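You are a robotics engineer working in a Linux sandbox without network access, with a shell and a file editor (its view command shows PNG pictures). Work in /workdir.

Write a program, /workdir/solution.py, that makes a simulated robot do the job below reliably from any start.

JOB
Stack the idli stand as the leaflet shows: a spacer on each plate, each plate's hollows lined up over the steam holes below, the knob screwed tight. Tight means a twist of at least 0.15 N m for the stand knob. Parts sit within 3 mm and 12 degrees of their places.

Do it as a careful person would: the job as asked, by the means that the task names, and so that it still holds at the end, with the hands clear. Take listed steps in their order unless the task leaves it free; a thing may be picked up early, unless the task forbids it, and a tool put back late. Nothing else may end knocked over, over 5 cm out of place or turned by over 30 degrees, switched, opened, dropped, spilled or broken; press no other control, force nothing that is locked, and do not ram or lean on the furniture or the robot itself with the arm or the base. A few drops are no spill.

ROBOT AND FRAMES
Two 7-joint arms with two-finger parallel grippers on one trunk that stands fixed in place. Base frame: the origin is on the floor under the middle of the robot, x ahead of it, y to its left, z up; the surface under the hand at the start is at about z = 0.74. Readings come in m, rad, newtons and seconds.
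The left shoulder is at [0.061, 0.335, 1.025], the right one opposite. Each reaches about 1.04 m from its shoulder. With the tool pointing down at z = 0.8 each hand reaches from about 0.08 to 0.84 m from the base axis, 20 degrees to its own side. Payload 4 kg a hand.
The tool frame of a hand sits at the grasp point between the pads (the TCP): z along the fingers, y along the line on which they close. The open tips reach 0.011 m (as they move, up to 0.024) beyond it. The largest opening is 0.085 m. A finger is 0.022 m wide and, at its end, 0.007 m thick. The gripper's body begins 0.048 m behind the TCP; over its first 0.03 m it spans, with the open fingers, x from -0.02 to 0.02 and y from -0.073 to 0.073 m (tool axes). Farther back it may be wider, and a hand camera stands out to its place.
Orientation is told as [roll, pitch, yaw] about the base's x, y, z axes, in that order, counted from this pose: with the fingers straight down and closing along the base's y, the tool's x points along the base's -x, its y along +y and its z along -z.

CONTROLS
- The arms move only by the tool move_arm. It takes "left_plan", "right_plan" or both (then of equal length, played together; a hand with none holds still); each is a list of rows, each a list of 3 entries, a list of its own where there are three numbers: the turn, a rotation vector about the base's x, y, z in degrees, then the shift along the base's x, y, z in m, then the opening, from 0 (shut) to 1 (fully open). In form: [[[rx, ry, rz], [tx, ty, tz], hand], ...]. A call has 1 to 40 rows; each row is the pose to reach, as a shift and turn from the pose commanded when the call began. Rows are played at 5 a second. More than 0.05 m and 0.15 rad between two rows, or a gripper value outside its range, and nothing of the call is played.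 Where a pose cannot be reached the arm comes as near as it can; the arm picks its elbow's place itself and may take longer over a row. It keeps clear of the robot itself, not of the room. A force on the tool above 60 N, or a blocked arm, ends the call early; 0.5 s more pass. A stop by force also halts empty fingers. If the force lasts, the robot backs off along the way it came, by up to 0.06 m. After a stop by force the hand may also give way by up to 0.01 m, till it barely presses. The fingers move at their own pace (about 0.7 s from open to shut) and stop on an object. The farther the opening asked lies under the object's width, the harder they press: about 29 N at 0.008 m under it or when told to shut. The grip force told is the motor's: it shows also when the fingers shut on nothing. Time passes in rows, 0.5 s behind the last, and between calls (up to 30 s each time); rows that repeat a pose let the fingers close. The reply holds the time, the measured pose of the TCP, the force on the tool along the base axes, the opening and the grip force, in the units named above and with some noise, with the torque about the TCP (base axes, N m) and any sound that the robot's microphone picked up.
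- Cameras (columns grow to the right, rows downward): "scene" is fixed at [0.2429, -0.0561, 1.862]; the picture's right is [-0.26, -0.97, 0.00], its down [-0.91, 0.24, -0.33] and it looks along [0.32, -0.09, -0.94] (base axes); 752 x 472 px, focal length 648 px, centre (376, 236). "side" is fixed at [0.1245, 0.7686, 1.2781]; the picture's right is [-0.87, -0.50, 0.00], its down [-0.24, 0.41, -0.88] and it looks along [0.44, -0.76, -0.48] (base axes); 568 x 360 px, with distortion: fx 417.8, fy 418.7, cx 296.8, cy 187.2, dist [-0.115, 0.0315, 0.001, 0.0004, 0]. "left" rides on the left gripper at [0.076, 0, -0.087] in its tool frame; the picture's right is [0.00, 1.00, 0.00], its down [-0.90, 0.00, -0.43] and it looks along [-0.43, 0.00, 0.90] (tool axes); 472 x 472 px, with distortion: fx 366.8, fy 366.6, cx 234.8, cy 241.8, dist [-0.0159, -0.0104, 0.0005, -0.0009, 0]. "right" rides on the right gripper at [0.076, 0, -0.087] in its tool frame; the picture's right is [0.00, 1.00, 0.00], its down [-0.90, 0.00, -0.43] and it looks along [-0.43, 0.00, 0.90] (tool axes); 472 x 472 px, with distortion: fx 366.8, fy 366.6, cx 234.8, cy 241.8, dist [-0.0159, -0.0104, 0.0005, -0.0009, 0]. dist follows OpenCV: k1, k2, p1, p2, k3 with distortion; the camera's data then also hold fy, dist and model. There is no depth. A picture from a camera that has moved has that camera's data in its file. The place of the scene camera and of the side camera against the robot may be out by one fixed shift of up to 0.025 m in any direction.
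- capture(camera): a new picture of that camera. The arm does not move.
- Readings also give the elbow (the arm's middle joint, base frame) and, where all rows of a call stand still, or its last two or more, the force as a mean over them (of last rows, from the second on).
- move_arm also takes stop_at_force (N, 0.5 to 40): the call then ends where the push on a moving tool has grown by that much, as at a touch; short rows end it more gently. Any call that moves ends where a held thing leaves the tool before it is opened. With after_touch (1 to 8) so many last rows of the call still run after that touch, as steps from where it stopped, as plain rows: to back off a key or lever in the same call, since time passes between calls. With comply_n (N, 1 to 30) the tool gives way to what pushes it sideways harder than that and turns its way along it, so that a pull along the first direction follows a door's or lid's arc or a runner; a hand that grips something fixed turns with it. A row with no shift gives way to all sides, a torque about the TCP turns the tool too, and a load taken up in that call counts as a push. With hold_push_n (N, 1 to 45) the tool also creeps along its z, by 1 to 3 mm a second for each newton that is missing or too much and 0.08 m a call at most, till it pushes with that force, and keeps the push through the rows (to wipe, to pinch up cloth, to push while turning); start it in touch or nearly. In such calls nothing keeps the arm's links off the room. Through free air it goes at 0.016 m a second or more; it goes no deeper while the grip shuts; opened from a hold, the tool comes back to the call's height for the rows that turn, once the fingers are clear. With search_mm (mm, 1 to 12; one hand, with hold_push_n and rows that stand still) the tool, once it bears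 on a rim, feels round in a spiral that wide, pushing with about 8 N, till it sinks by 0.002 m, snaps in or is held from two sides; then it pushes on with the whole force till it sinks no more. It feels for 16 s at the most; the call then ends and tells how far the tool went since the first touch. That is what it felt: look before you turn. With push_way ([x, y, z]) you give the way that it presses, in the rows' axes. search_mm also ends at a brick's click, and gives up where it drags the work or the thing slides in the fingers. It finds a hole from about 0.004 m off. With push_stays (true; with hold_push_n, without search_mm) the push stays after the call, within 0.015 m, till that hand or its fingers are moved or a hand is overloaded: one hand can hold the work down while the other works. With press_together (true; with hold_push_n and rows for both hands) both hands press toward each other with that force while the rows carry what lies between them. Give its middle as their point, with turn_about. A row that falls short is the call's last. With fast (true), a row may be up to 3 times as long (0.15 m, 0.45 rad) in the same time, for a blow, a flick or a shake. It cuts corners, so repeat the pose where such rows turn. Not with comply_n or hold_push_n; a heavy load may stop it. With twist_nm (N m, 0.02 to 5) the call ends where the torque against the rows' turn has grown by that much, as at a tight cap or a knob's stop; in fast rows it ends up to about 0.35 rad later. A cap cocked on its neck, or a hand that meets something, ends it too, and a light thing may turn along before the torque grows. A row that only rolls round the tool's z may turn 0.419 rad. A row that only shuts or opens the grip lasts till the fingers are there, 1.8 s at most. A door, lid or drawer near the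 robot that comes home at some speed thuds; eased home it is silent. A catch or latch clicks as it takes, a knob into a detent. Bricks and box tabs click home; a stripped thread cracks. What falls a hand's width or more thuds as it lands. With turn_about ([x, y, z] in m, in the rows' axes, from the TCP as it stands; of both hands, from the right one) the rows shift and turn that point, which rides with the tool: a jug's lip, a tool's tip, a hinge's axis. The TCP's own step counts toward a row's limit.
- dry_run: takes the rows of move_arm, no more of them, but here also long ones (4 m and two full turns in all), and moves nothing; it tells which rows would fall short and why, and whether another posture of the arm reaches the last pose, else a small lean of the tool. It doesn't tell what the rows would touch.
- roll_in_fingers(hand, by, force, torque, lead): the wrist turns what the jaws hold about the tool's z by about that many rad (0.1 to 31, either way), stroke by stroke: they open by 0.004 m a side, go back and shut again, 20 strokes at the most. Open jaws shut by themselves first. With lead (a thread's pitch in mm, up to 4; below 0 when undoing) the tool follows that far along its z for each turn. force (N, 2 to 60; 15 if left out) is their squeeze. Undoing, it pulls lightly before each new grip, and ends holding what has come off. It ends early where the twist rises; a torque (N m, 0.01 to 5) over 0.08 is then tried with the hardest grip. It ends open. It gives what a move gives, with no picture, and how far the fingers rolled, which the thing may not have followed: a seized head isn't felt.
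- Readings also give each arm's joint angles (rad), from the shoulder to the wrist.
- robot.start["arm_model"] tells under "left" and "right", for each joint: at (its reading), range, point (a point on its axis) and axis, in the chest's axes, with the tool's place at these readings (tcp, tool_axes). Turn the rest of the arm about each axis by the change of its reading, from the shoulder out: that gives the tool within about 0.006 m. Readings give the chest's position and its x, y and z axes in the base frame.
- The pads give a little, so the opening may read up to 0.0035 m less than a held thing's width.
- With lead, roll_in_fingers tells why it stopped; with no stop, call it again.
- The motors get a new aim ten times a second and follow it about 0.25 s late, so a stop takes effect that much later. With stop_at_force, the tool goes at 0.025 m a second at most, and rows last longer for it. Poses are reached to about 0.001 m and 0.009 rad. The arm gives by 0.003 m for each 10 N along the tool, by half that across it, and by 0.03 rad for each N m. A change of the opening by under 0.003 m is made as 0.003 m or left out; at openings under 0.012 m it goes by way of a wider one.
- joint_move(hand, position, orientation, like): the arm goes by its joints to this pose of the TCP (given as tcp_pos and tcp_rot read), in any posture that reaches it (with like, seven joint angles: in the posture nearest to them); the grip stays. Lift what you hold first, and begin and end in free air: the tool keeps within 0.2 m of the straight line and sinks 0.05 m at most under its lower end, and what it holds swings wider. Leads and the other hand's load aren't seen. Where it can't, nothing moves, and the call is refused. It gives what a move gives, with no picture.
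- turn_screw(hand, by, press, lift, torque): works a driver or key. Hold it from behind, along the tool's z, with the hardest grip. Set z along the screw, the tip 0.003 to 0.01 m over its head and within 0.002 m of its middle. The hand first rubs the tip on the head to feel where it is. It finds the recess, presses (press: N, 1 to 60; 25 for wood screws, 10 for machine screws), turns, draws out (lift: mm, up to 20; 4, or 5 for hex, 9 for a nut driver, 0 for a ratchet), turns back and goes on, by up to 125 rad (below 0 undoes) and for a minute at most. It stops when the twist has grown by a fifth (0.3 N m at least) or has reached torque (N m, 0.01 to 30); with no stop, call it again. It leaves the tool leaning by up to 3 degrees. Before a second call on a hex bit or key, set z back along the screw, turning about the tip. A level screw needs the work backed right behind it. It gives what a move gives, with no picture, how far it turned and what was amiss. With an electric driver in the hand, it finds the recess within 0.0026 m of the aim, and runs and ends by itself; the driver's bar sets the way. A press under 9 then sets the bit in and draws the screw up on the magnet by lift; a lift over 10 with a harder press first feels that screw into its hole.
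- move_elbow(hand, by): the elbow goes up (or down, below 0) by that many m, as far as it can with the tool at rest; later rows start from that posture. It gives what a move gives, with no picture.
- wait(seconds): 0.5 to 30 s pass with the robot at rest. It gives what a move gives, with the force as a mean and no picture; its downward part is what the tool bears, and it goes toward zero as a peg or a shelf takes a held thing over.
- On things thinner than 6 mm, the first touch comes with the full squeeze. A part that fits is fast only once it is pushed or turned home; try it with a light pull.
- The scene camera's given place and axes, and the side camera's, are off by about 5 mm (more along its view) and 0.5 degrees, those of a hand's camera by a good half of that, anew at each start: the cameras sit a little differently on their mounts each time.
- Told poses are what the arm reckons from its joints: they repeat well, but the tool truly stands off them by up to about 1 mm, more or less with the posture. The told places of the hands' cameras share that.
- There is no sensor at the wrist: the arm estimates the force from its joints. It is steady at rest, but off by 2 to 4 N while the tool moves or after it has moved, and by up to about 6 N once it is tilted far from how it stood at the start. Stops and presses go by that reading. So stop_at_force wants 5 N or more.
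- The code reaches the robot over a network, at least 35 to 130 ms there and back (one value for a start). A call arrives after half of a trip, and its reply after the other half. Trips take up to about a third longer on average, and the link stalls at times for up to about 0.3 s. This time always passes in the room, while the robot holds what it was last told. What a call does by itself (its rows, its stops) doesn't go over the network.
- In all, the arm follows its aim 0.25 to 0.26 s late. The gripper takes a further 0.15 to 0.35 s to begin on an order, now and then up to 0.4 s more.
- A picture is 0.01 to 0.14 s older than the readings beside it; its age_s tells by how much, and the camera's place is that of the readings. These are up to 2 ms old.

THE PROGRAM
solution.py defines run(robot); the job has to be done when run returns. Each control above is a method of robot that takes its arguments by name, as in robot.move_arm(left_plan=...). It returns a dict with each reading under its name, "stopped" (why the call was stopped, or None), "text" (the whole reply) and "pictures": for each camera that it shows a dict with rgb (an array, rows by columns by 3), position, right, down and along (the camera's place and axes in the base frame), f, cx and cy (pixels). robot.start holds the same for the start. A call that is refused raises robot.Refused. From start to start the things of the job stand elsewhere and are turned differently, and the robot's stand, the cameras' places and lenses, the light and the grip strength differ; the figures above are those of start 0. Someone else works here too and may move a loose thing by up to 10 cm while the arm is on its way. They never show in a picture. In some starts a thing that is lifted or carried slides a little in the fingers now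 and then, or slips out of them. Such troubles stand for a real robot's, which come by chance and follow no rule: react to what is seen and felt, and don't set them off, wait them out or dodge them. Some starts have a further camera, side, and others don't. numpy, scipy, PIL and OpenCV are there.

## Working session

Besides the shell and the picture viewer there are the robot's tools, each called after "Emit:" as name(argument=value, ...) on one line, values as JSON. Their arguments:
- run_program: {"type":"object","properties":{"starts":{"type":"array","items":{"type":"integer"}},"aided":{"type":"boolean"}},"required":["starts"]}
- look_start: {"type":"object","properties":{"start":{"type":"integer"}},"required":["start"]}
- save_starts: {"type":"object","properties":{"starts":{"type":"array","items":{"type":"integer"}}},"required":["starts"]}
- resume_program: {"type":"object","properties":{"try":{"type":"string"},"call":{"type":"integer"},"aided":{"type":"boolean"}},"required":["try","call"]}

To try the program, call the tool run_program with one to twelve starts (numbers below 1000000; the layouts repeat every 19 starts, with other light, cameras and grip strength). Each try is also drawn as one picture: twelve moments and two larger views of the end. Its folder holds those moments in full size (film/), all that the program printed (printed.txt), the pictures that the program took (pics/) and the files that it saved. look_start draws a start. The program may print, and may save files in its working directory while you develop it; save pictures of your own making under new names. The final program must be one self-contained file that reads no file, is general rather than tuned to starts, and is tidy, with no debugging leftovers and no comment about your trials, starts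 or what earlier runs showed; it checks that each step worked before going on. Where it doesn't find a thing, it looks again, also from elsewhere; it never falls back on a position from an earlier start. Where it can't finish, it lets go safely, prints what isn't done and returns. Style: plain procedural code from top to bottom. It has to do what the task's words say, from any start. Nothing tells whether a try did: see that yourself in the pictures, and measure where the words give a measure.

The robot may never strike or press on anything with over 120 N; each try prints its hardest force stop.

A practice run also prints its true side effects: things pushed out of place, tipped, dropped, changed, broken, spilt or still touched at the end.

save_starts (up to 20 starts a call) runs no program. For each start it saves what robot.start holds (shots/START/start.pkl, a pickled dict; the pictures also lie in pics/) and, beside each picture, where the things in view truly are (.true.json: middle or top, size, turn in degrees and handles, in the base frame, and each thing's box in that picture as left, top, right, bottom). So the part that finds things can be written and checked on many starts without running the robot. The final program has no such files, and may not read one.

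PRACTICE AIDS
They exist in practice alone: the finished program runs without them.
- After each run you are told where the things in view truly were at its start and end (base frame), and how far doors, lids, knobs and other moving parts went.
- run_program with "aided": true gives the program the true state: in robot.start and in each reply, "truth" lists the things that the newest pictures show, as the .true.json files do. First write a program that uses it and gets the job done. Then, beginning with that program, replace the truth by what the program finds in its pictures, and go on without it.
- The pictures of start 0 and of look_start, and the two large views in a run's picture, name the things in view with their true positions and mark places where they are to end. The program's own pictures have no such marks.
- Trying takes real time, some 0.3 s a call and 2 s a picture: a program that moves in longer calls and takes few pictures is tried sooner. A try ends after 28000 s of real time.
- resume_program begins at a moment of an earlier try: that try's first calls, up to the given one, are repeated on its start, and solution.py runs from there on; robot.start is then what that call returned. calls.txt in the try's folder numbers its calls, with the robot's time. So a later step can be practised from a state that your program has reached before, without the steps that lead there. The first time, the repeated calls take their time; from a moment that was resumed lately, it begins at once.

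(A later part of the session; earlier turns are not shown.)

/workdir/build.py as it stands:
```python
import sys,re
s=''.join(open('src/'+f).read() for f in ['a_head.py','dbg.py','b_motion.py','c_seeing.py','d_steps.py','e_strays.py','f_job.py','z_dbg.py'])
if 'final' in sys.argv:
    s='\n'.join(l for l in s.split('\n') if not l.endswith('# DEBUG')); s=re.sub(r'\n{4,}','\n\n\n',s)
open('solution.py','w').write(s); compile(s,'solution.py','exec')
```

```bash
cd /workdir && cat src/e_strays.py src/f_job.py src/x_drop.py; cat lg.py
```

```text
# ---------------------------------------------------------------- parts that fell

def unit(vectors):
    return vectors / np.linalg.norm(vectors, axis=-1, keepdims=True)


def edge_samples(kind):
    """Rows for points on a part's edges: the point and the edge's direction, both as (along the axis, sideways,
    toward the camera), then the way that the end face there looks, and whether the point always shows."""
    rings = [(end, radius, face) for low, high, radius in CYLINDERS[kind] for end, face in ((low, -1), (high, 1))]
    rows = []
    for end, radius, face in rings + [(end, BORE_RADIUS, np.sign(end)) for end in MOUTHS[kind]]:
        count = 8 if radius == BORE_RADIUS else 32 if radius == RADIUS["plate"] else 12
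        rows += [[end, radius * way.real, radius * way.imag, 0, -way.imag, way.real, face, way.imag > 0 and count > 8]
                 for way in heading(360 * (np.arange(count) + 0.5) / count)]
    for (low, high, radius), share, side in itertools.product(CYLINDERS[kind], (0.2, 0.5, 0.8), (-1, 1)):
        rows.append([low + share * (high - low), side * radius, 0, 1, 0, 0, 0, True])
    return np.array(rows, np.float32)


def edge_map(view, blur):
    """The edges of the undistorted picture, as complex numbers of twice their angle."""
    lens = np.c_[np.diag([*view["focal"], 1])[:, :2], [*view["centre"], 1]]
    down, right = np.gradient(np.log(cv2.undistort(view["rgb"], lens, np.array(view["dist"])) + 30), axis=(0, 1))
    edges = ((down - 1j * right) ** 2).mean(-1)
    return ndimage.gaussian_filter(edges / (np.abs(edges) + 0.03 ** 2), blur)


def edge_match(views, maps, samples, lies):
    """How well a part's edges follow the pictures' edges, up to 1.  A lie is the waist's place and the axis."""
    total, count = np.zeros(len(lies)), np.zeros(len(lies))
    for view, edges in zip(views, maps):
        seat = mount[view["hand"]]
        turn = view["axes"] @ Rotation.from_rotvec(seat[3:]).as_matrix()
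        waist = (lies[:, :3] - view["position"] - view["axes"] @ seat[:3]) @ turn
        seen = (np.abs(waist[:, :2]).max(1) < 0.6 * waist[:, 2]) & (waist[:, 1] < 0.3 * waist[:, 2])
        waist, axis = np.float32(waist[seen]), np.float32(lies[seen, 3:] @ turn)
        side = unit(np.cross(axis, waist))
        frame = np.stack([axis, side, np.cross(axis, side)], -1)
        x, y, z = (frame @ samples[:, :3].T + waist[..., None]).transpose(1, 0, 2)
        dx, dy, dz = (frame @ samples[:, 3:6].T).transpose(1, 0, 2)
        way = dx - x / z * dz + 1j * (dy - y / z * dz)
        rows = np.clip(y / z * view["focal"][1] + view["centre"][1] + 0.5, 0, edges.shape[0] - 1).astype(int)
        columns = np.clip(x / z * view["focal"][0] + view["centre"][0] + 0.5, 0, edges.shape[1] - 1).astype(int)
        shown = (samples[:, 7] > 0) | ((axis * waist).sum(1)[:, None] * samples[:, 6] < 0)
        agreement = (edges[rows, columns] * way.conj() ** 2).real / (np.abs(way) + 1e-6)
        total[seen] += (shown * agreement).sum(1) / (shown * np.abs(way)).sum(1)
        count += seen
    return total / np.maximum(count, 4)


def fit_stray(views, kind, near, reach, floor):
    """Search a surface of that height for a part that may lie any way round.  Returns its lie and the match."""
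    chance, samples, large = np.random.default_rng(0), edge_samples(kind), kind == "plate"
    size = 3 if large else 1
    known = [(thing["at"], RADIUS[thing["kind"]]) for thing in world["things"]]
    known.append((world["stand"], RADIUS["plate" if world["stacked"] else "base"]))

    def rate(lies, blur):
        maps = [edge_map(view, blur) for view in views]
        match = np.concatenate([edge_match(views, maps, samples, part) for part in np.array_split(lies, len(lies) // 1000)])
        for spot, radius in known:
            match *= np.abs(spot_of(lies) - spot) > (0.02 if large else 0.013 if floor else max(radius - 0.005, 0.013))
        return match * (lies[:, 0] < world["leaflet"] + 0.02)

    count = 300000
    spots = near + reach * chance.random(count) ** 0.8 * heading(360 * chance.random(count))
    low, high = (0.02, 0.12) if large else (-0.007 if floor else 0.007, WAIST[kind] + 0.002)
    lies = np.c_[level_points(spots, floor + chance.uniform(low, high, count)),
                 unit(chance.normal(size=(count, 3)) + [0, 0, 2 * large])]
    lies = lies[np.argsort(-rate(lies, 2 * size))[:100]]
    for step, blur in zip(np.geomspace(1, 0.12, 14), np.geomspace(2 * size, 0.8, 14)):
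        tries = np.repeat(lies[:, None], 30, 1)
        tries[:, 1:] += chance.normal(size=tries[:, 1:].shape) * step * np.repeat([0.0015 * size, 0.25 / size], 3)
        tries[..., 3:] = unit(tries[..., 3:])
        match = rate(tries.reshape(-1, 6), blur).reshape(-1, 30)
        lies = tries[np.arange(len(lies)), match.argmax(1)]
    lie = lies[match.max(1).argmax()]
    if kind != "knob":
        lie[3:] *= np.sign(lie[5])
    debug("stray", kind, round(floor, 3), lie, round(match.max(), 3), [(t["centre"], t["tilt"]) for t in truths(kind) if np.linalg.norm(t["centre"] - lie[:3]) < 0.04])  # DEBUG
    return lie, match.max()


def look_around(robot, spot, height, distance):
    """Pictures of a point from five directions that differ as much as the arm allows."""
    hand = "left" if spot.imag > 0 else "right"
    poses = sight_poses(hand, spot, height, (distance, distance + 0.06), (-25, -10, 5, 20))
    sights = frame_of(poses)[1] @ SIGHT
    farther, sameness = np.repeat([0, 1], len(poses) // 2), np.zeros(len(poses))
    views = []
    for _ in range(5):
        travel_to_best(robot, hand, poses, farther + 15 * sameness)
        views.append(look(robot, hand))
        sameness = np.maximum(sameness, sights @ views[-1]["axes"][:, 2])
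    rest(robot, hand)
    return views


def find_stray(robot, views, kind):
    """Look closely at the places where the part may be.  Returns its lie and the height of what it lies on."""
    lost_at = world["lost at"] or world["stand"]
    lie, match = fit_stray(views, kind, lost_at, 0.35 if kind == "plate" else 0.7, 0)
    if kind == "plate":
        places = [(spot_of(lie), 0.04, 0), (lost_at, 0.15, 0)]
    else:
        places = [(thing["at"], 0.085, DECK) for thing in world["things"] if thing["kind"] == "plate"]
        places += [(world["stand"], 0.085, top_deck(world["stacked"]))] * (world["stacked"] > 0)
        places.sort(key=lambda place: abs(place[0] - lost_at))
        places.insert(0 if match > 0.44 else 1, (spot_of(lie), 0.02, 0))
    for spot, reach, floor in places:
        distance = 0.24 + reach + 0.06 if kind == "plate" else 0.24
        lie, match = fit_stray(look_around(robot, spot, floor + WAIST[kind], distance), kind, spot, reach, floor)
        if match > (0.33 if kind == "knob" else 0.39):
            return lie, floor
    raise Setback(f"a {kind} is nowhere to be seen")


def plan_righting(kind, lie, width, dipping, goal):
    """How to take a part as it lies and set it down at the goal as upright as the hand can turn it:
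    (hand, pick pose, place pose), or None."""
    azimuth = np.angle(spot_of(lie[3:]), deg=True)
    best, best_cost = None, np.inf
    for hand in SIDE:
        picks = np.array([[0, 0, 0, yaw + azimuth % 15, lean] for yaw in yaws_of(hand) for lean in range(-50, 41, 10)])
        tcps, axes = frame_of(picks)
        picks[:, :3] = lie[:3] - axes[..., 2] * (0.0155 if width > 0.04 else 0.0195) - tcps
        picks[:, 2] = np.maximum(picks[:, 2], world["table"] + 0.002)
        skew = np.abs(axes[..., 1] @ lie[3:])
        tilt = np.degrees(np.arctan2((spot_of(lie[3:]) / heading(picks[:, 3])).real, lie[5])) * (skew < 0.5)
        leans = np.clip(picks[:, 4] + tilt, -55, 45)
        dislike = 4 * skew + 6 * skew * np.sqrt(1 - skew ** 2) + np.abs(picks[:, 4] + tilt - leans) / 20
        dislike += np.abs(leans) / 10 if kind == "plate" else np.abs(picks[:, 4]) / (15 if dipping else 35)
        dislike[clearance(picks, width, dipping=dipping) < 0.003] = np.inf
        easiest = np.argsort(route_costs(hand, picks) + dislike)[:30].repeat(5)
        picks, dislike = picks[easiest], dislike[easiest]
        places = grip_poses(kind, goal, 0, picks[:, 3] + np.tile([-90, -45, 0, 45, 90], 30), 0)
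        places[:, 4] = leans[easiest]
        turned = np.c_[aloft(picks)[:, :4], places[:, 4]]
        costs = route_costs(hand, picks, aloft(picks), turned, aloft(places), places) + dislike
        costs[clearance(places, width) < 0.005] = np.inf
        if costs.min() < best_cost:
            best, best_cost = (hand, picks[costs.argmin()], places[costs.argmin()]), costs.min()
    debug("righting", round(best_cost, 2), best)  # DEBUG
    return best


def right_stray(robot, kind, lie, floor):
    """Take a part as it lies and stand it on a bare spot of the table."""
    thing, width = {"kind": kind, "at": spot_of(lie)}, GRIP_WIDTH[kind]
    if kind == "knob" and floor and lie[5] < -0.5:
        low, high, neck_radius = CYLINDERS["knob"][1]
        lie, width = np.r_[lie[:3] + lie[3:] * (low + high) / 2, lie[3:]], 2 * neck_radius
    opening = width + (0.011 if floor else PLAY)
    plan = plan_righting(kind, lie, opening, floor > 0, free_spot(thing))
    expect(plan, f"a {kind} is out of reach")
    hand, pick, place = plan
    travel(robot, hand, shifted(pick, dz=0.03), width=opening)
    if not move(robot, hand, pick, pace=0.003, stop_at_force=6):
        move(robot, hand, shifted(aim[hand]["pose"], dz=0.001))
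    debug("down", (measured_pose(hand) - pick)[:3] * 1000)  # DEBUG
    set_fingers(robot, hand, width - SQUEEZE)
    debug("gripped", reading[hand + "_width"], in_hand(hand, kind))  # DEBUG
    expect(reading[hand + "_width"] > width - 0.005, f"the fingers missed the {kind}")
    lifted = shifted(pick, dz=0.02)
    if kind == "plate" and abs(thing["at"] - world["stand"]) > 0.02:
        lifted = shifted(lifted, 0.025 * heading(np.angle(thing["at"] - world["stand"], deg=True)))
    move(robot, hand, lifted, pace=0.008)
    move(robot, hand, aloft(lifted), np.r_[aloft(lifted)[:4], place[4]])
    put_down(robot, hand, thing, place)
    world.update({"lost at": thing["at"], "tried": []})


def recover(robot, views, kind):
    """Deal with a part that is neither counted on the stand nor standing ready on the table."""
    expect(kind != "stand", "the stand is not to be seen")
    lost_over_rod = world["lost at"] and abs(world["lost at"] - world["stand"]) < 0.03
    if kind != "plate" and kind == ORDER[world["stacked"]] and lost_over_rod:
        hand, on_rod = grip_on_rod(robot, world["stacked"])
        debug("probe", on_rod, reading[hand + "_width"])  # DEBUG
        let_go(robot, hand, kind)
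        if on_rod:
            world["stacked"] += 1
            return
        rest(robot, hand)
    right_stray(robot, kind, *find_stray(robot, views, kind))


# ---------------------------------------------------------------- the job

def free_hands(robot):
    """Put back what a hand holds, and bring both hands home."""
    if world["held"]:
        hand, thing, pick = world["held"]
        if holds(hand, thing["kind"]):
            put_down(robot, hand, thing, pick)
        else:
            world.update({"held": None, "lost at": spot_of(measured_pose(hand))})
    for hand in sorted(SIDE, key=lambda hand: abs(aim[hand]["pose"][1])):
        set_fingers(robot, hand, min(reading[hand + "_width"] + PLAY, FULL_OPENING))
        go_home(robot, hand)


def work(robot):
    """Look over the table and go on with the job from there.  Returns whether it is finished."""
    views, missing = survey(robot)
    if not world["calibrated"]:
        calibrate_cameras(robot)
        missing = take_stock(views)
        map_table(views)
    for hand in SIDE:
        rest(robot, hand)
    if missing:
        recover(robot, views, missing[0])
        return False
    while world["stacked"] < len(ORDER):
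        add_part(robot, ORDER[world["stacked"]])
    tighten_knob(robot)
    return True


def run(robot):
    note(robot.start)
    world.update({"table": 0.74, "calibrated": False, "stacked": 0, "turned": 0, "held": None, "lost at": None, "tried": []})
    for hand in SIDE:
        mount[hand] = np.zeros(6)
        aim[hand] = {"pose": np.zeros(5), "width": FULL_OPENING}
        take_aim(hand)
    for rounds_left in reversed(range(10)):
        try:
            free_hands(robot)
            if rounds_left > 1 and work(robot):
                print(f"Done: the stand is stacked and the knob tightened with {world['tight']:.2f} N m.")
                return
        except (Setback, robot.Refused) as setback:
            print(f"Setback: {setback}.")
            dump_truth(robot)  # DEBUG
    print("Not done:", ", ".join(ORDER[world["stacked"]:] + ["tightening the knob"]))
import random
def drop_along(robot, hand, poses, share):
    """go through the poses like move() and open the fingers on the way"""
    steps, last = [], aim[hand]["pose"]
    for pose in np.array(poses, float):
        turn = np.radians(np.hypot(*(pose - last)[3:]))
        rows = int(np.ceil(max((np.linalg.norm((pose - last)[:3]) + 0.03 * turn) / 0.045, turn / 0.135, 1)))
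        speed = np.r_[0.5, np.ones(rows - 1), 0.5]
        steps += list(last + (pose - last) * (np.cumsum(speed) / speed.sum())[:, None]); last = pose
    n = len(steps); steps = np.array(steps + [last] * 2)
    tcps, axes = frame_of(steps)
    turns = Rotation.from_matrix(axes @ aim[hand]["axes"].T).as_rotvec(degrees=True)
    k0 = int(np.clip(round(share * n) - 1, 0, n))
    plan = [[t.tolist(), s.tolist(), (aim[hand]["width"] + (0.03 if k >= k0 else 0)) / FULL_OPENING] for k, (t, s) in enumerate(zip(turns, tcps - aim[hand]["tcp"]))]
    r = note(robot.move_arm(**{hand + "_plan": plan})); aim[hand]["width"] += 0.03
    take_aim(hand); world["held"] = None
    debug("dropped", k0, n)
    note(robot.wait(seconds=4))
def group(robot, name, at, height, distance):
    n = len(LOG); look_around(robot, at, height, distance)
    for e in LOG[n:]: e["group"] = (n, name, at, height)
def run(robot):
    note(robot.start)
    rnd = random.Random(int(reading["left_tcp_pos"][0] * 1e4))
    world.update({"table": 0.74, "calibrated": False, "stacked": 0, "turned": 0, "held": None, "lost at": None})
    for hand in SIDE:
        mount[hand] = np.zeros(6); aim[hand] = {"pose": np.zeros(5), "width": FULL_OPENING}; take_aim(hand)
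    try:
        free_hands(robot); views, _ = survey(robot); calibrate_cameras(robot); take_stock(views); map_table(views)
        for hand in SIDE: rest(robot, hand)
        for k in range(rnd.choice([1, 1, 3])): add_part(robot, ORDER[k])
        group(robot, "clean", world["stand"], top_deck(world["stacked"]), 0.25)
        for kind in ["spacer", "spacer", "spacer", "knob", "plate"]:
          try:
            things = [t for t in world["things"] if t["kind"] == kind]
            plan = plan_carry(things, world["stand"], foot_on_rod(kind, world["stacked"] + (kind == "plate")), LEANS[:3] if kind == "knob" else LEANS)
            if not plan: continue
            hand, thing, pick, place = plan
            pick_up(robot, hand, thing, pick)
            over = shifted(place, dz=ROD_TOP + 0.004 - foot_on_rod(kind, world["stacked"] + (kind == "plate")) - BELLY[kind])
            carry_low(robot, hand, thing, over)
            world["things"] = [o for o in world["things"] if o is not thing]
            drop_along(robot, hand, [aloft(aim[hand]["pose"]), aloft(over), over], rnd.uniform(0.05, 0.9) if kind != "plate" else rnd.uniform(0.45, 0.9))
            rest(robot, hand)
            note(robot.capture(camera="scene"))
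            odd = [t for t in truths(kind) if not nearest(world["things"], complex(*t["centre"][:2]), 0.004) and not any(np.linalg.norm(np.array(o) - t["centre"]) < 0.01 for o in seen_odd) and (abs(complex(*t["centre"][:2]) - world["stand"]) > 0.004 or t["centre"][2] > 0.74 + stack_height() - 0.005)]
            for t in odd:
                seen_odd.add(tuple(t["centre"]))
                at = complex(*t["centre"][:2])
                debug("LANDED", kind, t["centre"], "tilt", t["tilt"], "yaw", t["yaw"], "from stand", round(abs(at - world["stand"]), 3))
                if t["centre"][2] < 0.7 or (t["tilt"] < 3 and t["centre"][2] < 0.757): continue
                if kind != "plate" and t["centre"][2] > 0.758: group(robot, kind + " on stack", world["stand"], top_deck(world["stacked"]), 0.25)
                else: group(robot, kind, at + 0.005, t["centre"][2] - 0.74, 0.34 if kind == "plate" else 0.22)
            if not odd: debug("LANDED", kind, "unseen")
            if kind in ("knob", "plate"):
                for h in SIDE: go_home(robot, h)
                n = len(LOG); scan(robot, 0.52)
                for e in LOG[n:]: e["group"] = (n, "scan", 0, 0)
                for h in SIDE: rest(robot, h)
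          except (Setback, robot.Refused) as e:
            debug("setback", e); free_hands(robot)
    finally:
        pickle.dump(LOG, open("log.pkl", "wb"))
seen_odd = set()
import pickle,cv2,numpy as np,sys,glob
def load(run):
    L=pickle.load(open(glob.glob(f'runs/{int(run):03d}_*')[0]+'/log.pkl','rb'))
    for e in L: e['pic']['rgb']=cv2.imdecode(e['pic']['png'],1)
    return L
def sheet(ims,out,cols=4,scale=1.0):
    ims=[cv2.resize(i,None,fx=scale,fy=scale,interpolation=cv2.INTER_AREA if scale<1 else cv2.INTER_CUBIC) for i in ims]
    while len(ims)%cols: ims.append(np.zeros_like(ims[0]))
    cv2.imwrite(out,np.vstack([np.hstack(ims[i:i+cols]) for i in range(0,len(ims),cols)]))
if __name__=='__main__':
    L=load(sys.argv[1]); pats=sys.argv[2].split(','); ims=[]
    for k,e in enumerate(L):
        if any((p==str(k)) if p.isdigit() else (p in e['tag']) for p in pats):
            im=e['pic']['rgb'][:,:,::-1].copy(); cv2.putText(im,f"{k} {e['hand'][0]} {e['tag']}",(4,465),0,0.7,(0,255,255),2); ims.append(im)
    sheet(ims,'v/m.png',int(sys.argv[3]) if len(sys.argv)>3 else 4,float(sys.argv[4]) if len(sys.argv)>4 else 0.75)
```

```bash
cd /workdir && sed -i 's/reversed(range(10))/reversed(range(16))/' src/f_job.py && python build.py
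```

```text
(no output)
```

Emit:
run_program(starts=[9,16,4,10], aided=true)

```text
start 9: the program ran to its end; ended at 864 s after 456 calls; force stops 0; side effects: none; picture: runs/021_start9/film.png
truly, at the start (base frame, m): idli stand base middle [0.66, 0.05, 0.824], turned 90.0 degrees; idli plate middle [0.658, 0.253, 0.754], turned 89.0 degrees; plate spacer middle [0.533, 0.361, 0.748], turned -115.0 degrees; idli plate middle [0.7, -0.15, 0.754], turned 65.0 degrees; plate spacer middle [0.49, -0.18, 0.748], turned -12.0 degrees; idli plate middle [0.679, 0.515, 0.754], turned -84.0 degrees; plate spacer middle [0.45, 0.127, 0.748], turned -51.0 degrees; idli plate middle [0.565, -0.337, 0.754], turned 85.0 degrees; plate spacer middle [0.56, 0.001, 0.748], turned -27.0 degrees; stand knob middle [0.484, 0.005, 0.755], turned -150.0 degrees
truly, at the end (base frame, m): idli stand base middle [0.667, 0.05, 0.824], turned 36.0 degrees; idli plate middle [0.667, 0.05, 0.77], turned 35.0 degrees; plate spacer middle [0.667, 0.05, 0.856], turned -139.0 degrees; idli plate middle [0.666, 0.05, 0.802], turned -6.0 degrees; idli plate middle [0.667, 0.05, 0.866], turned 169.0 degrees; plate spacer middle [0.667, 0.05, 0.792], turned -45.0 degrees; idli plate middle [0.667, 0.05, 0.834], turned 34.0 degrees; plate spacer middle [0.667, 0.051, 0.888], turned -99.0 degrees; stand knob middle [0.667, 0.05, 0.911], turned 87.0 degrees
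] move fell short right [   0.665    0.05     0.903 -285.      25.   ] [-0.0005 -0.0002  0.0086] []
[612] peck 0j 4.4 ((-0.2+0.1j), 7.0, 'tilt', 0, 'yaw', 105)
[616] move fell short right [   0.659    0.03     0.957 -284.828   24.981] [ 0.0004  0.0003 -0.0084] []
[619] strokes ('left', array([  0.6646,   0.0501,   0.9114, 300.    ,   0.    ]), 270) 2.006417086394775
[622] stand (0.6659+0.051j) 44.8 12 (1.9+1j)
[637] free 270 [-4.1, -1.3, 4.1] 0.01
[659] free 540 [-1.5, 0.2, 4.7] -0.07
[682] free 810 [1.6, -0.2, 2.0] -0.05
[706] free 1080 [-1.0, -0.8, 4.0] -0.18
[728] free 1350 [-1.9, -1.7, 3.0] -0.01
[749] free 1620 [-1.4, -2.2, 3.7] -0.06
[771] free 1890 [1.2, -1.4, 3.7] -0.01
[775] knob 1890 ([0.665, 0.05, 0.912], 92.0) ([0.665, 0.05], 90.0) rel 2.0 [89.0, 48.0, 89.0, -135.0]
[793] step 1905 [-2.7, 0.2, 15.0] 0.02 0.9049 None
[794] step 1920 [-1.4, 0.9, 14.0] -0.01 0.9047 None
[795] step 1935 [-1.0, 0.5, 14.2] -0.14 0.9043 None
[797] step 1950 [-0.1, 0.1, 13.9] 0.02 0.9042 None
[798] step 1965 [-1.6, -0.1, 13.4] -0.05 0.9041 None
[799] step 1980 [-0.1, -0.3, 12.1] -0.07 0.9039 None
[801] step 1995 [-1.8, -0.5, 12.5] -0.02 0.9038 None
[802] step 2010 [-3.0, 0.3, 12.9] 0.01 0.9035 None
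[803] step 2025 [-2.3, 0.6, 14.0] -0.05 0.9034 None
[805] step 2040 [-3.2, -1.3, 12.9] 0.09 0.9032 None
[806] step 2055 [-1.4, 0.2, 11.4] 0.03 0.903 None
[808] step 2070 [-0.9, -0.5, 12.8] 0.03 0.9031 None
[809] step 2085 [-2.2, -0.7, 12.5] 0.03 0.9031 None
[810] step 2100 [-4.0, -0.8, 12.7] 0.02 0.903 None
[812] step 2115 [-2.2, -0.1, 13.4] -0.04 0.9029 None
[813] step 2130 [-2.0, -0.7, 12.2] -0.04 0.9028 None
[814] step 2145 [-1.4, -0.1, 11.4] -0.05 0.9027 None
[816] step 2160 [-1.1, 0.8, 12.4] 0.1 0.9027 None
[820] knob 2160 ([0.664, 0.052, 0.911], -178.0) ([0.664, 0.052], 90.0) rel 92.0 [89.0, 48.0, 89.0, -136.0]
[841] step 2175 [-4.0, 1.8, 16.4] 0.01 0.9039 None
[842] step 2190 [-2.0, 0.1, 16.9] 0.21 0.9029 0.3
[844] step 2205 [-1.8, -2.2, 13.2] 0.04 0.8998 0.4
[845] step 2220 [-0.6, 0.4, 10.8] 0.23 0.8983 2.0
[846] step 2235 [-2.0, -0.9, 8.9] 0.17 0.8966 2.1
[848] step 2250 [-0.3, -1.5, 6.5] 0.11 0.8961 12.9
[849] step 2265 [1.0, 0.0, 7.3] 0.14 0.8959 25.6
[851] step 2280 [-0.4, -1.3, 7.0] 0.16 0.8958 39.2
[852] step 2295 [0.9, -0.4, 8.4] 0.16 0.8956 53.2
[854] step 2310 [-0.3, -1.2, 6.4] 0.2 0.8942 54.1
[859] knob 2310 ([0.667, 0.05, 0.911], 87.0) ([0.667, 0.05], 36.0) rel 51.0 [35.0, -6.0, 34.0, 169.0]
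Done: the stand is stacked and the knob tightened with 0.17 N m.

start 16: the program ran to its end; ended at 847 s after 421 calls; force stops 0; side effects: none; picture: runs/021_start16/film.png
truly, at the start (base frame, m): idli stand base middle [0.445, 0.002, 0.824], turned 180.0 degrees; idli plate middle [0.561, 0.228, 0.754], turned 72.0 degrees; plate spacer middle [0.331, 0.159, 0.748], turned -68.0 degrees; idli plate middle [0.55, -0.2, 0.754], turned 65.0 degrees; plate spacer middle [0.305, -0.083, 0.748], turned -46.0 degrees; idli plate middle [0.397, 0.355, 0.754], turned 123.0 degrees; plate spacer middle [0.327, -0.036, 0.748], turned -142.0 degrees; idli plate middle [0.483, -0.388, 0.754], turned 70.0 degrees; plate spacer middle [0.361, -0.218, 0.748], turned -116.0 degrees; stand knob middle [0.361, 0.107, 0.755], turned -13.0 degrees; idli stand leaflet middle [0.827, 0.053, 0.873], turned -95.0 degrees
truly, at the end (base frame, m): idli stand base middle [0.446, 0.005, 0.824], turned 161.0 degrees; idli plate middle [0.446, 0.005, 0.802], turned 2.0 degrees; plate spacer middle [0.446, 0.006, 0.888], turned -88.0 degrees; idli plate middle [0.446, 0.005, 0.77], turned 46.0 degrees; plate spacer middle [0.446, 0.005, 0.792], turned -65.0 degrees; idli plate middle [0.446, 0.005, 0.834], turned 137.0 degrees; plate spacer middle [0.446, 0.005, 0.856], turned -151.0 degrees; idli plate middle [0.446, 0.006, 0.866], turned 92.0 degrees; plate spacer middle [0.446, 0.005, 0.824], turned -130.0 degrees; stand knob middle [0.446, 0.005, 0.911], turned -69.0 degrees
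  0.1077,  0.7491,  0.    , 25.    ]), array([ 0.4451,  0.0035,  0.9121,  0.    , 25.    ]))
[568] stand (0.4447+0.0039j) 20.7 12 (-1.3+0.9j)
[572] see knob ((-2+0j), 0.0)
[574] see knob ((-1.5+0.2j), 0.0)
[580] picked knob 0.0 0.0316 20.2 ((1.8-0.2j), 6.5, 'tilt', 0, 'yaw', 347)
[580] low leg [-0.048, -0.12, -0.18] [-0.085  0.103 -0.16   0.     0.   ]
[581] watch (-0+0j) True
[588] peck 0j 4.4 ((1.4-0.6j), 6.3, 'tilt', 0, 'yaw', 347)
[601] strokes ('left', array([  0.4447,   0.0039,   0.9121, 225.    ,   0.    ]), 270) 1.0178229783344204
[604] stand (0.4457+0.0041j) 20.8 11 (-0.3+1.1j)
[620] free 270 [-2.9, 0.7, 4.5] -0.1
[642] free 540 [-2.6, -1.2, 4.9] -0.07
[664] free 810 [-1.1, 0.0, 6.2] 0.02
[688] free 1080 [-2.2, 0.4, 7.6] -0.15
[711] free 1350 [-2.9, 1.9, 5.5] 0.0
[734] free 1620 [-1.0, -3.2, 4.7] 0.06
[758] free 1890 [-2.7, 1.0, 4.7] 0.09
[762] knob 1890 ([0.446, 0.004, 0.912], -103.0) ([0.446, 0.004], 179.0) rel 78.0 [64.0, 20.0, 155.0, 110.0]
[779] step 1905 [-4.9, 3.0, 15.1] -0.02 0.904 None
[781] step 1920 [-3.9, 2.1, 15.9] 0.09 0.9036 None
[782] step 1935 [-5.3, 3.6, 14.9] 0.14 0.9031 0.0
[784] step 1950 [-4.0, 1.3, 14.9] 0.1 0.9029 0.1
[786] step 1965 [-2.8, 1.5, 13.5] 0.1 0.9027 None
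[787] step 1980 [-4.0, 1.7, 14.2] 0.04 0.9027 None
[788] step 1995 [0.5, 1.9, 12.4] -0.14 0.9024 None
[790] step 2010 [-2.1, -0.4, 13.1] 0.15 0.9022 None
[791] step 2025 [-1.5, 1.0, 11.4] 0.0 0.9019 None
[793] step 2040 [0.7, 0.9, 8.7] 0.06 0.9018 None
[794] step 2055 [-1.3, 0.9, 11.5] 0.11 0.9016 None
[796] step 2070 [-1.2, 1.9, 12.2] 0.07 0.9015 None
[797] step 2085 [-1.0, 2.6, 12.5] 0.21 0.9014 0.3
[799] step 2100 [0.4, -0.4, 12.3] 0.03 0.9013 0.2
[800] step 2115 [-2.0, 0.7, 10.7] 0.01 0.9011 None
[802] step 2130 [-2.2, 1.0, 9.7] 0.07 0.901 None
[803] step 2145 [-1.1, -0.8, 8.9] 0.1 0.9008 None
[804] step 2160 [-2.0, -1.1, 8.4] 0.02 0.9008 None
[808] knob 2160 ([0.447, 0.004, 0.911], -13.0) ([0.447, 0.004], 179.0) rel 168.0 [64.0, 20.0, 155.0, 109.0]
[825] step 2175 [-5.3, 3.7, 14.6] 0.2 0.9028 0.1
[827] step 2190 [-1.3, 0.8, 11.1] 0.14 0.9013 0.2
[828] step 2205 [-2.2, 0.6, 10.6] 0.48 0.9003 0.4
[830] step 2220 [-3.3, 0.7, 8.2] 0.16 0.899 0.6
[832] step 2235 [-1.1, 1.4, 6.6] 0.09 0.898 2.4
[834] step 2250 [-1.1, -1.7, 6.6] 0.26 0.8971 12.7
[835] step 2265 [-1.4, 1.3, 4.5] 0.26 0.8967 17.5
[841] knob 2265 ([0.446, 0.005, 0.911], -69.0) ([0.446, 0.005], 161.0) rel 130.0 [46.0, 2.0, 137.0, 92.0]
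Done: the stand is stacked and the knob tightened with 0.20 N m.

start 4: the program ran to its end; ended at 687 s after 357 calls; force stops 0; side effects: none; picture: runs/021_start4/film.png
truly, at the start (base frame, m): idli stand base middle [0.552, -0.046, 0.824], turned 86.0 degrees; idli plate middle [0.617, 0.165, 0.754], turned 102.0 degrees; plate spacer middle [0.46, 0.13, 0.748], turned -90.0 degrees; idli plate middle [0.625, -0.262, 0.754], turned 87.0 degrees; plate spacer middle [0.418, -0.03, 0.748], turned 102.0 degrees; idli plate middle [0.447, 0.305, 0.754], turned 123.0 degrees; plate spacer middle [0.391, 0.145, 0.748], turned 88.0 degrees; idli plate middle [0.434, -0.386, 0.754], turned 96.0 degrees; plate spacer middle [0.452, -0.193, 0.748], turned -115.0 degrees; stand knob middle [0.464, 0.083, 0.755], turned -42.0 degrees; idli stand leaflet middle [0.864, -0.016, 0.873], turned -86.0 degrees
truly, at the end (base frame, m): idli stand base middle [0.556, -0.046, 0.824], turned 74.0 degrees; idli plate middle [0.556, -0.047, 0.802], turned 59.0 degrees; plate spacer middle [0.556, -0.047, 0.856], turned -104.0 degrees; idli plate middle [0.556, -0.047, 0.77], turned 105.0 degrees; plate spacer middle [0.556, -0.046, 0.824], turned 88.0 degrees; idli plate middle [0.556, -0.047, 0.866], turned 149.0 degrees; plate spacer middle [0.556, -0.047, 0.888], turned 104.0 degrees; idli plate middle [0.556, -0.047, 0.834], turned 104.0 degrees; plate spacer middle [0.556, -0.046, 0.792], turned -158.0 degrees; stand knob middle [0.556, -0.046, 0.911], turned -100.0 degrees
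n knob 0.61 ('left', array([  0.4651,   0.0838,   0.7495, 255.    ,  15.    ]), array([  0.5546,  -0.0455,   0.9125, 255.    ,  15.    ]))
[420] stand (0.5549-0.0447j) 72.2 12 (0.9+0.3j)
[424] see knob ((0.6+0.6j), 0.0)
[425] see knob ((0.3+0j), 0.0)
[430] picked knob -0.0003 0.0315 37.0 ((0.1-0.1j), 6.5, 'tilt', 0, 'yaw', 63)
[430] low leg [-0.048, -0.12, -0.18] [-0.09   0.128 -0.16   0.     0.   ]
[431] watch (0.1-0.2j) True
[438] peck 0j 2.0 ((0.8+0.3j), 5.5, 'tilt', 0, 'yaw', 63)
[443] peck (2.6+0j) -0.2 
[449] peck 0j 4.4 ((0.1+0.4j), 5.9, 'tilt', 0, 'yaw', 63)
[455] strokes ('left', array([  0.5549,  -0.0447,   0.9125, 255.    ,   0.    ]), 270) 1.0075155580386665
[458] stand (0.5556-0.045j) 72.2 12 (0.6-0j)
[473] free 270 [-3.4, 1.2, 4.4] 0.08
[495] free 540 [-1.0, 0.6, 4.6] 0.05
[519] free 810 [-1.1, 2.1, 4.6] 0.13
[542] free 1080 [0.1, 2.2, 3.8] 0.13
[564] free 1350 [-2.7, 2.1, 4.7] 0.07
[586] free 1620 [-2.1, 1.5, 4.9] 0.1
[610] free 1890 [-1.1, 1.3, 4.9] 0.3
[612] knob 1890 ([0.556, -0.045, 0.912], -131.0) ([0.556, -0.045], 85.0) rel 144.0 [116.0, 71.0, 116.0, 161.0]
[629] step 1905 [-1.0, 3.8, 14.9] 0.09 0.9059 -0.1
[630] step 1920 [-0.8, 1.9, 15.6] 0.15 0.9059 -0.0
[632] step 1935 [-2.2, 2.2, 15.1] 0.13 0.9057 -0.0
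[633] step 1950 [-2.9, 4.2, 15.7] -0.11 0.9057 None
[635] step 1965 [-1.5, 3.9, 14.9] -0.01 0.9056 None
[636] step 1980 [-2.0, 3.7, 14.4] 0.06 0.9055 None
[637] step 1995 [-1.8, 1.8, 14.1] 0.17 0.9055 0.0
[639] step 2010 [-1.8, 3.1, 13.5] -0.12 0.9054 None
[640] step 2025 [-2.0, 2.8, 15.1] -0.07 0.9054 None
[642] step 2040 [-0.7, 1.5, 13.6] -0.07 0.9053 None
[643] step 2055 [0.5, 2.5, 14.1] -0.09 0.9052 None
[644] step 2070 [-0.5, 2.0, 14.3] -0.02 0.9053 None
[646] step 2085 [-2.3, 2.6, 14.3] 0.13 0.9053 None
[647] step 2100 [-3.1, 2.4, 13.7] 0.14 0.9052 0.1
[648] step 2115 [-2.1, 1.4, 14.0] 0.0 0.9051 None
[650] step 2130 [-3.1, 1.0, 13.9] -0.14 0.9051 None
[651] step 2145 [-2.6, 3.9, 13.4] 0.16 0.905 None
[653] step 2160 [-3.4, 3.1, 14.1] 0.1 0.9049 0.9
[656] knob 2160 ([0.556, -0.045, 0.911], -41.0) ([0.556, -0.045], 85.0) rel 234.0 [116.0, 70.0, 115.0, 160.0]
[674] step 2175 [-1.4, 4.7, 15.8] 0.24 0.9051 0.1
[675] step 2190 [-1.9, 3.0, 16.9] 0.28 0.905 0.2
[677] step 2205 [-1.5, 3.5, 16.7] 0.38 0.9049 0.6
[678] step 2220 [-3.6, 0.4, 16.3] 0.28 0.9047 10.4
[684] knob 2220 ([0.556, -0.046, 0.911], -100.0) ([0.556, -0.046], 74.0) rel 186.0 [105.0, 59.0, 104.0, 149.0]
Done: the stand is stacked and the knob tightened with 0.30 N m.

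start 10: the program ran to its end; ended at 1028 s after 663 calls; force stops 0; side effects: none; picture: runs/021_start10/film.png
truly, at the start (base frame, m): idli stand base middle [0.472, -0.012, 0.824], turned 18.0 degrees; idli plate middle [0.577, 0.232, 0.754], turned 103.0 degrees; plate spacer middle [0.585, -0.05, 0.748], turned 146.0 degrees; idli plate middle [0.605, -0.235, 0.754], turned -93.0 degrees; plate spacer middle [0.337, -0.227, 0.748], turned -11.0 degrees; idli plate middle [0.398, 0.325, 0.754], turned 119.0 degrees; plate spacer middle [0.364, -0.019, 0.748], turned 95.0 degrees; idli plate middle [0.514, -0.503, 0.754], turned 179.0 degrees; plate spacer middle [0.321, -0.047, 0.748], turned -167.0 degrees; stand knob middle [0.429, -0.149, 0.755], turned -17.0 degrees; idli stand leaflet middle [0.833, -0.048, 0.873], turned -91.0 degrees
truly, at the end (base frame, m): idli stand base middle [0.474, -0.012, 0.824], turned 18.0 degrees; idli plate middle [0.475, -0.013, 0.802], turned 72.0 degrees; plate spacer middle [0.585, -0.05, 0.748], turned 146.0 degrees; idli plate middle [0.474, -0.012, 0.77], turned -63.0 degrees; plate spacer middle [0.475, -0.012, 0.856], turned -12.0 degrees; idli plate middle [0.475, -0.012, 0.834], turned 113.0 degrees; plate spacer middle [0.475, -0.013, 0.824], turned 95.0 degrees; idli plate middle [0.475, -0.012, 0.866], turned -110.0 degrees; plate spacer middle [0.475, -0.012, 0.792], turned -167.0 degrees; stand knob middle [0.429, -0.149, 0.755], turned -17.0 degrees
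.475, -0.012, 0.856], -12.0, 0), ('plate', [0.475, -0.012, 0.834], 113.0, 0), ('spacer', [0.475, -0.013, 0.824], 95.0, 0), ('plate', [0.475, -0.012, 0.866], -110.0, 0), ('spacer', [0.475, -0.012, 0.792], -167.0, 0), ('knob', [0.429, -0.149, 0.755], -17.0, 0)]
[915] stock 7 (0.4749-0.0128j) [('spacer', (0.585-0.049j)), ('knob', (0.43-0.149j))]
[915] table (-0.6749999999999997, 0.6800000000000015) 0.7300000000000005 []
[926] yaw off -1.9
[926] plan spacer inf None
[926] plan spacer inf None
Setback: a spacer is out of reach.
[926] TRUTH [('base', [0.474, -0.012, 0.824], 18.0, 0), ('plate', [0.475, -0.013, 0.802], 72.0, 0), ('spacer', [0.585, -0.05, 0.748], 146.0, 0), ('plate', [0.474, -0.012, 0.77], -63.0, 0), ('spacer', [0.475, -0.012, 0.856], -12.0, 0), ('plate', [0.475, -0.012, 0.834], 113.0, 0), ('spacer', [0.475, -0.013, 0.824], 95.0, 0), ('plate', [0.475, -0.012, 0.866], -110.0, 0), ('spacer', [0.475, -0.012, 0.792], -167.0, 0), ('knob', [0.429, -0.149, 0.755], -17.0, 0)]
[956] stock 7 (0.4749-0.0127j) [('spacer', (0.585-0.05j)), ('knob', (0.43-0.149j))]
[956] table (-0.6749999999999997, 0.6800000000000015) 0.7300000000000005 []
[968] yaw off -1.8
[968] plan spacer inf None
[968] plan spacer inf None
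Setback: a spacer is out of reach.
[968] TRUTH [('base', [0.474, -0.012, 0.824], 18.0, 0), ('plate', [0.475, -0.013, 0.802], 72.0, 0), ('spacer', [0.585, -0.05, 0.748], 146.0, 0), ('plate', [0.474, -0.012, 0.77], -63.0, 0), ('spacer', [0.475, -0.012, 0.856], -12.0, 0), ('plate', [0.475, -0.012, 0.834], 113.0, 0), ('spacer', [0.475, -0.013, 0.824], 95.0, 0), ('plate', [0.475, -0.012, 0.866], -110.0, 0), ('spacer', [0.475, -0.012, 0.792], -167.0, 0), ('knob', [0.429, -0.149, 0.755], -17.0, 0)]
[998] stock 7 (0.4748-0.0125j) [('spacer', (0.585-0.049j)), ('knob', (0.43-0.149j))]
[998] table (-0.6749999999999997, 0.6800000000000015) 0.7300000000000005 []
[1009] yaw off -2.1
[1009] plan spacer inf None
[1009] plan spacer inf None
Setback: a spacer is out of reach.
[1009] TRUTH [('base', [0.474, -0.012, 0.824], 18.0, 0), ('plate', [0.475, -0.013, 0.802], 72.0, 0), ('spacer', [0.585, -0.05, 0.748], 146.0, 0), ('plate', [0.474, -0.012, 0.77], -63.0, 0), ('spacer', [0.475, -0.012, 0.856], -12.0, 0), ('plate', [0.475, -0.012, 0.834], 113.0, 0), ('spacer', [0.475, -0.013, 0.824], 95.0, 0), ('plate', [0.475, -0.012, 0.866], -110.0, 0), ('spacer', [0.475, -0.012, 0.792], -167.0, 0), ('knob', [0.429, -0.149, 0.755], -17.0, 0)]
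Not done: spacer, knob, tightening the knob
```

```bash
cd /workdir && grep -v TRUTH runs/021_start10/printed.txt | cut -c1-220 | head -120; echo; grep -n "yaw off\|Setback" runs/021_start9/printed.txt runs/021_start16/printed.txt runs/021_start4/printed.txt
```

```text
[43] stock 0 (0.4727-0.0132j) [('plate', (0.579+0.233j)), ('plate', (0.608-0.237j)), ('plate', (0.399+0.325j)), ('plate', (0.516-0.505j)), ('spacer', (0.587-0.051j)), ('spacer', (0.364-0.02j)), ('spacer', (0.321-0.049j))
[43] table (-0.6799999999999997, 0.6800000000000015) 0.7350000000000005 []
[69] calibrated left [1.2298 0.7345 2.3583] [ 0.0091 -0.2607 -0.0169] [0.5775 0.2315 0.2318 0.0002] [0.1272 0.2921]
[96] calibrated right [ 0.6379 -0.9961  4.5014] [-0.1853  0.115  -0.0341] [ 0.6053 -0.2349  1.5278  0.0001] [0.1296 0.2709]
[104] stock 0 (0.4717-0.0116j) [('plate', (0.578+0.231j)), ('plate', (0.605-0.235j)), ('plate', (0.399+0.324j)), ('plate', (0.514-0.503j)), ('spacer', (0.585-0.049j)), ('spacer', (0.364-0.019j)), ('spacer', (0.322-0.047j
[116] plan spacer 0.55 ('left', array([  0.3641,  -0.0191,   0.7432, 225.    ,  25.    ]), array([  0.425 ,   0.155 ,   0.7432, 225.    ,  25.    ]))
[122] see spacer ((0.5+0.6j), 0.0)
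[123] see spacer ((0.4+0.5j), 0.0)
[128] picked spacer 0.0002 0.0181 30.3 ((0.9-0.4j), 4.3, 'tilt', 0, 'yaw', 230)
[128] low leg [-0.024, -0.096, -0.156] [-0.053 -0.151  0.012  0.     0.   ]
[145] plan plate 0.87 ('right', array([   0.6055,   -0.2345,    0.7572, -255.    ,   37.    ]), array([   0.4717,   -0.0116,    0.7732, -225.    ,   37.    ]))
[149] stand (0.4718-0.0116j) 0.0 0 (-0.2+0.4j)
[152] see plate ((0.9+0.2j), 87.6)
[154] see plate ((0.5+0.2j), 87.6)
[159] picked plate 0.0001 0.0181 30.5 ((-0.2-0.1j), -3.0, 'tilt', 0, 'yaw', 162)
[159] low leg [0.025, -0.027, -0.04] [  0.096  -0.16   -0.148 -21.538   0.   ]
[161] watch 0.1j True
[168] peck 0j 12.9 ((0.3+0j), -3.3, 'tilt', 0, 'yaw', 162)
[177] seat True [0.0133 0.2734 0.1177]
[184] stand (0.472-0.0113j) 27.5 12 0.7j
[186] plan spacer 0.84 ('left', array([ 0.3219, -0.0472,  0.7432, 45.    , 37.    ]), array([ 0.472 , -0.0113,  0.7872, 45.    , 37.    ]))
[195] stand (0.4718-0.0116j) 27.3 11 (-0.2+0.4j)
[199] see spacer ((0.2+0.1j), 0.0)
[201] see spacer ((0.2+0j), 0.0)
[206] picked spacer 0.0001 0.0176 31.2 ((-0.1+0.2j), 4.7, 'tilt', 0, 'yaw', 148)
[206] low leg [-0.028, -0.096, -0.144] [-0.131 -0.031 -0.16   0.     0.   ]
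[207] watch (0.1-0.2j) True
[215] peck 0j 12.6 ((-0.2-0.1j), 4.4, 'tilt', 0, 'yaw', 148)
[222] seat True [ 0.3303 -0.3668  0.0177]
[235] plan plate 0.81 ('left', array([  0.5778,   0.2313,   0.7572, 255.    ,  25.    ]), array([  0.4718,  -0.0116,   0.8052, 224.0057,  25.    ]))
[239] stand (0.4724-0.0114j) 27.3 12 (0.4+0.6j)
[242] see plate ((0.6-0.2j), 13.3)
[244] see plate ((0.6-0.4j), 13.2)
[249] picked plate 0.0003 0.0176 30.5 ((0.9+0.2j), -3.2, 'tilt', 0, 'yaw', 208)
[249] low leg [-0.048, -0.059, -0.119] [ 0.105  0.243 -0.148 30.943  0.   ]
[250] watch (0.1+0.1j) True
[258] peck 0j 12.7 ((-0.4+0.1j), -3.5, 'tilt', 0, 'yaw', 212)
[265] seat True [ 0.2974 -0.3165 -0.0109]
[271] stand (0.4732-0.0116j) 76.5 10 (1.2-0.6j)
[274] yaw off -4.2
[276] stand (0.4728-0.0119j) 76.5 12 (0.8-0.9j)
[295] stand (0.4729-0.012j) 72.0 12 (-0.1-0j)
[297] yaw off 0.3
[297] plan spacer 0.65 ('left', array([  0.425 ,   0.155 ,   0.7432, 225.    ,  25.    ]), array([  0.4729,  -0.012 ,   0.8192, 225.    ,  25.    ]))
[300] stand (0.4728-0.012j) 72.0 12 (-0.2+0j)
[304] see spacer ((0.7-0.4j), 0.0)
[305] see spacer ((0.8-0.2j), 0.0)
[310] picked spacer 0.0001 0.0181 30.6 ((0.4+0.3j), 4.7, 'tilt', 0, 'yaw', 230)
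[310] low leg [-0.026, -0.089, -0.144] [-0.042  0.145 -0.16   0.     0.   ]
[312] watch (0.1+0.1j) True
[319] peck 0j 12.7 ((0.3-0.1j), 4.5, 'tilt', 0, 'yaw', 230)
[325] seat True [0.3687 0.0669 0.1899]
[332] plan plate 1.03 ('left', array([  0.3988,   0.3244,   0.7572, 225.    ,  25.    ]), array([  0.4728,  -0.012 ,   0.8372, 222.6909,  25.    ]))
[335] stand (0.4728-0.012j) 72.0 12 (-0.2-0j)
[339] see plate ((1-0.4j), 29.4)
[341] see plate ((0.9-0.3j), 29.4)
[346] picked plate -0.0002 0.0172 31.1 ((-0.5-0.4j), -3.3, 'tilt', 0, 'yaw', 254)
[346] low leg [0.093, 0.021, -0.039] [-0.044  0.199 -0.148  1.374  0.   ]
[349] move fell short left [  0.429   0.186   0.769 224.044  25.   ] [-0.0003 -0.0007 -0.0003] ['stopped in row 10 (left hand): the held thing left the tool; the commanded pose is now the measured one']
Setback: a part slipped out of the left hand.
[381] stock 4 (0.4732-0.0121j) [('plate', (0.43+0.21j)), ('plate', (0.515-0.503j)), ('spacer', (0.584-0.049j)), ('spacer', (0.338-0.227j)), ('knob', (0.43-0.149j))]
[381] table (-0.6799999999999997, 0.6800000000000015) 0.7300000000000005 []
[394] plan plate 0.77 ('left', array([  0.4296,   0.2101,   0.7572, 210.    ,  25.    ]), array([  0.4732,  -0.0121,   0.8372, 207.5117,  25.    ]))
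[398] stand (0.4729-0.0119j) 72.0 10 (-0.1+0.1j)
[402] see plate ((0.6-0.6j), 29.5)
[403] see plate ((0.6-0.7j), 29.5)
[409] picked plate 0.0005 0.0181 31.1 ((1.2+0.2j), -3.5, 'tilt', 0, 'yaw', 270)
[409] low leg [-0.025, -0.097, -0.157] [-0.039  0.199 -0.148  2.226  0.   ]
[410] watch (-0+0j) True
[418] peck 0j 13.5 ((0.1-0.1j), -6.7, 'tilt', 0, 'yaw', 265)
[423] seat True [-0.195  -0.0842  3.4899]
[429] stand (0.4736-0.0119j) 23.0 12 (0.6+0.1j)
[432] yaw off 4.0
[432] plan spacer 0.83 ('right', array([   0.3376,   -0.2268,    0.7432, -195.    ,   15.    ]), array([   0.4736,   -0.0119,    0.8512, -195.    ,   15.    ]))
[436] stand (0.474-0.0114j) 23.2 9 (1+0.6j)
[440] see spacer ((0.5+0.8j), 0.0)
[442] see spacer ((0.8+0.8j), 0.0)
[447] picked spacer 0.0002 0.0172 30.7 ((0.8+0.3j), 4.2, 'tilt', 0, 'yaw', 183)
[447] low leg [0.017, -0.055, -0.102] [-0.102 -0.16  -0.16   0.     0.   ]
[449] watch (-0.1+0.1j) True
[457] peck 0j 12.2 ((1.1+0.2j), 4.1, 'tilt', 1, 'yaw', 183)
[462] seat True [-0.2705  0.2768  0.7639]
[469] plan plate 1.19 ('right', array([   0.5147,   -0.5031,    0.7572, -285.    ,    0.    ]), array([   0.474 ,   -0.0114,    0.8692, -216.0751,    0.    ]))
[472] stand (0.4741-0.0117j) 23.3 11 (1.1+0.3j)
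[478] see plate ((0.6-0.4j), -0.7)
[480] see plate ((0.6-0.3j), -0.7)
[485] picked plate -0.0001 0.0172 30.5 ((-0.9+0.6j), -3.1, 'tilt', 0, 'yaw', 104)
[485] low leg [0.192, 0.12, 0.098] [  0.021  -0.252  -0.148 -35.372   0.   ]
[488] watch (-0-0j) True
[496] peck 0j 12.9 ((-0.4+0.6j), -3.3, 'tilt', 1, 'yaw', 106)
[500] seat True [ 0.2085 -0.4747  0.2146]
[506] stand (0.475-0.0124j) 70.4 12 (1-0.4j)
[509] yaw off -2.1
[509] plan spacer inf None
[509] plan spacer inf None
Setback: a spacer is out of reach.
[540] stock 7 (0.4748-0.0128j) [('spacer', (0.585-0.049j)), ('knob', (0.43-0.149j))]
[540] table (-0.6799999999999997, 0.6800000000000015) 0.7300000000000005 []
[551] yaw off -1.8
[551] plan spacer inf None
[551] plan spacer inf None
Setback: a spacer is out of reach.
[582] stock 7 (0.4748-0.0127j) [('spacer', (0.585-0.049j)), ('knob', (0.43-0.149j))]
[582] table (-0.6749999999999997, 0.6800000000000015) 0.7300000000000005 []
[593] yaw off -1.8
[593] plan spacer inf None
[593] plan spacer inf None
Setback: a spacer is out of reach.
[623] stock 7 (0.4749-0.0127j) [('spacer', (0.585-0.049j)), ('knob', (0.43-0.149j))]
[623] table (-0.6749999999999997, 0.6800000000000015) 0.7300000000000005 []
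[635] yaw off -1.8
[635] plan spacer inf None
[635] plan spacer inf None
Setback: a spacer is out of reach.
[665] stock 7 (0.4747-0.0124j) [('spacer', (0.585-0.049j)), ('knob', (0.43-0.149j))]
[665] table (-0.6799999999999997, 0.6800000000000015) 0.7300000000000005 []
[676] yaw off -1.9
[676] plan spacer inf None
[676] plan spacer inf None
Setback: a spacer is out of reach.

runs/021_start9/printed.txt:35:[240] yaw off -4.4
runs/021_start9/printed.txt:38:[263] yaw off -4.2
runs/021_start9/printed.txt:41:[286] yaw off -4.1
runs/021_start9/printed.txt:44:Setback: the plate does not stay lined up.
runs/021_start9/printed.txt:48:[355] yaw off -4.0
runs/021_start9/printed.txt:59:Setback: a spacer is out of reach.
runs/021_start9/printed.txt:73:[475] yaw off 3.9
runs/021_start9/printed.txt:93:[546] yaw off -0.3
runs/021_start16/printed.txt:10:Setback: a plate is no longer where it was.
runs/021_start16/printed.txt:43:[317] yaw off 10.6
runs/021_start16/printed.txt:46:[342] yaw off -0.4
runs/021_start16/printed.txt:66:[421] yaw off -0.1
runs/021_start16/printed.txt:86:[506] yaw off 4.0
runs/021_start16/printed.txt:89:[526] yaw off -0.5
runs/021_start4/printed.txt:35:[232] yaw off 0.2
runs/021_start4/printed.txt:55:[318] yaw off -0.3
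runs/021_start4/printed.txt:75:[386] yaw off 0.4
```

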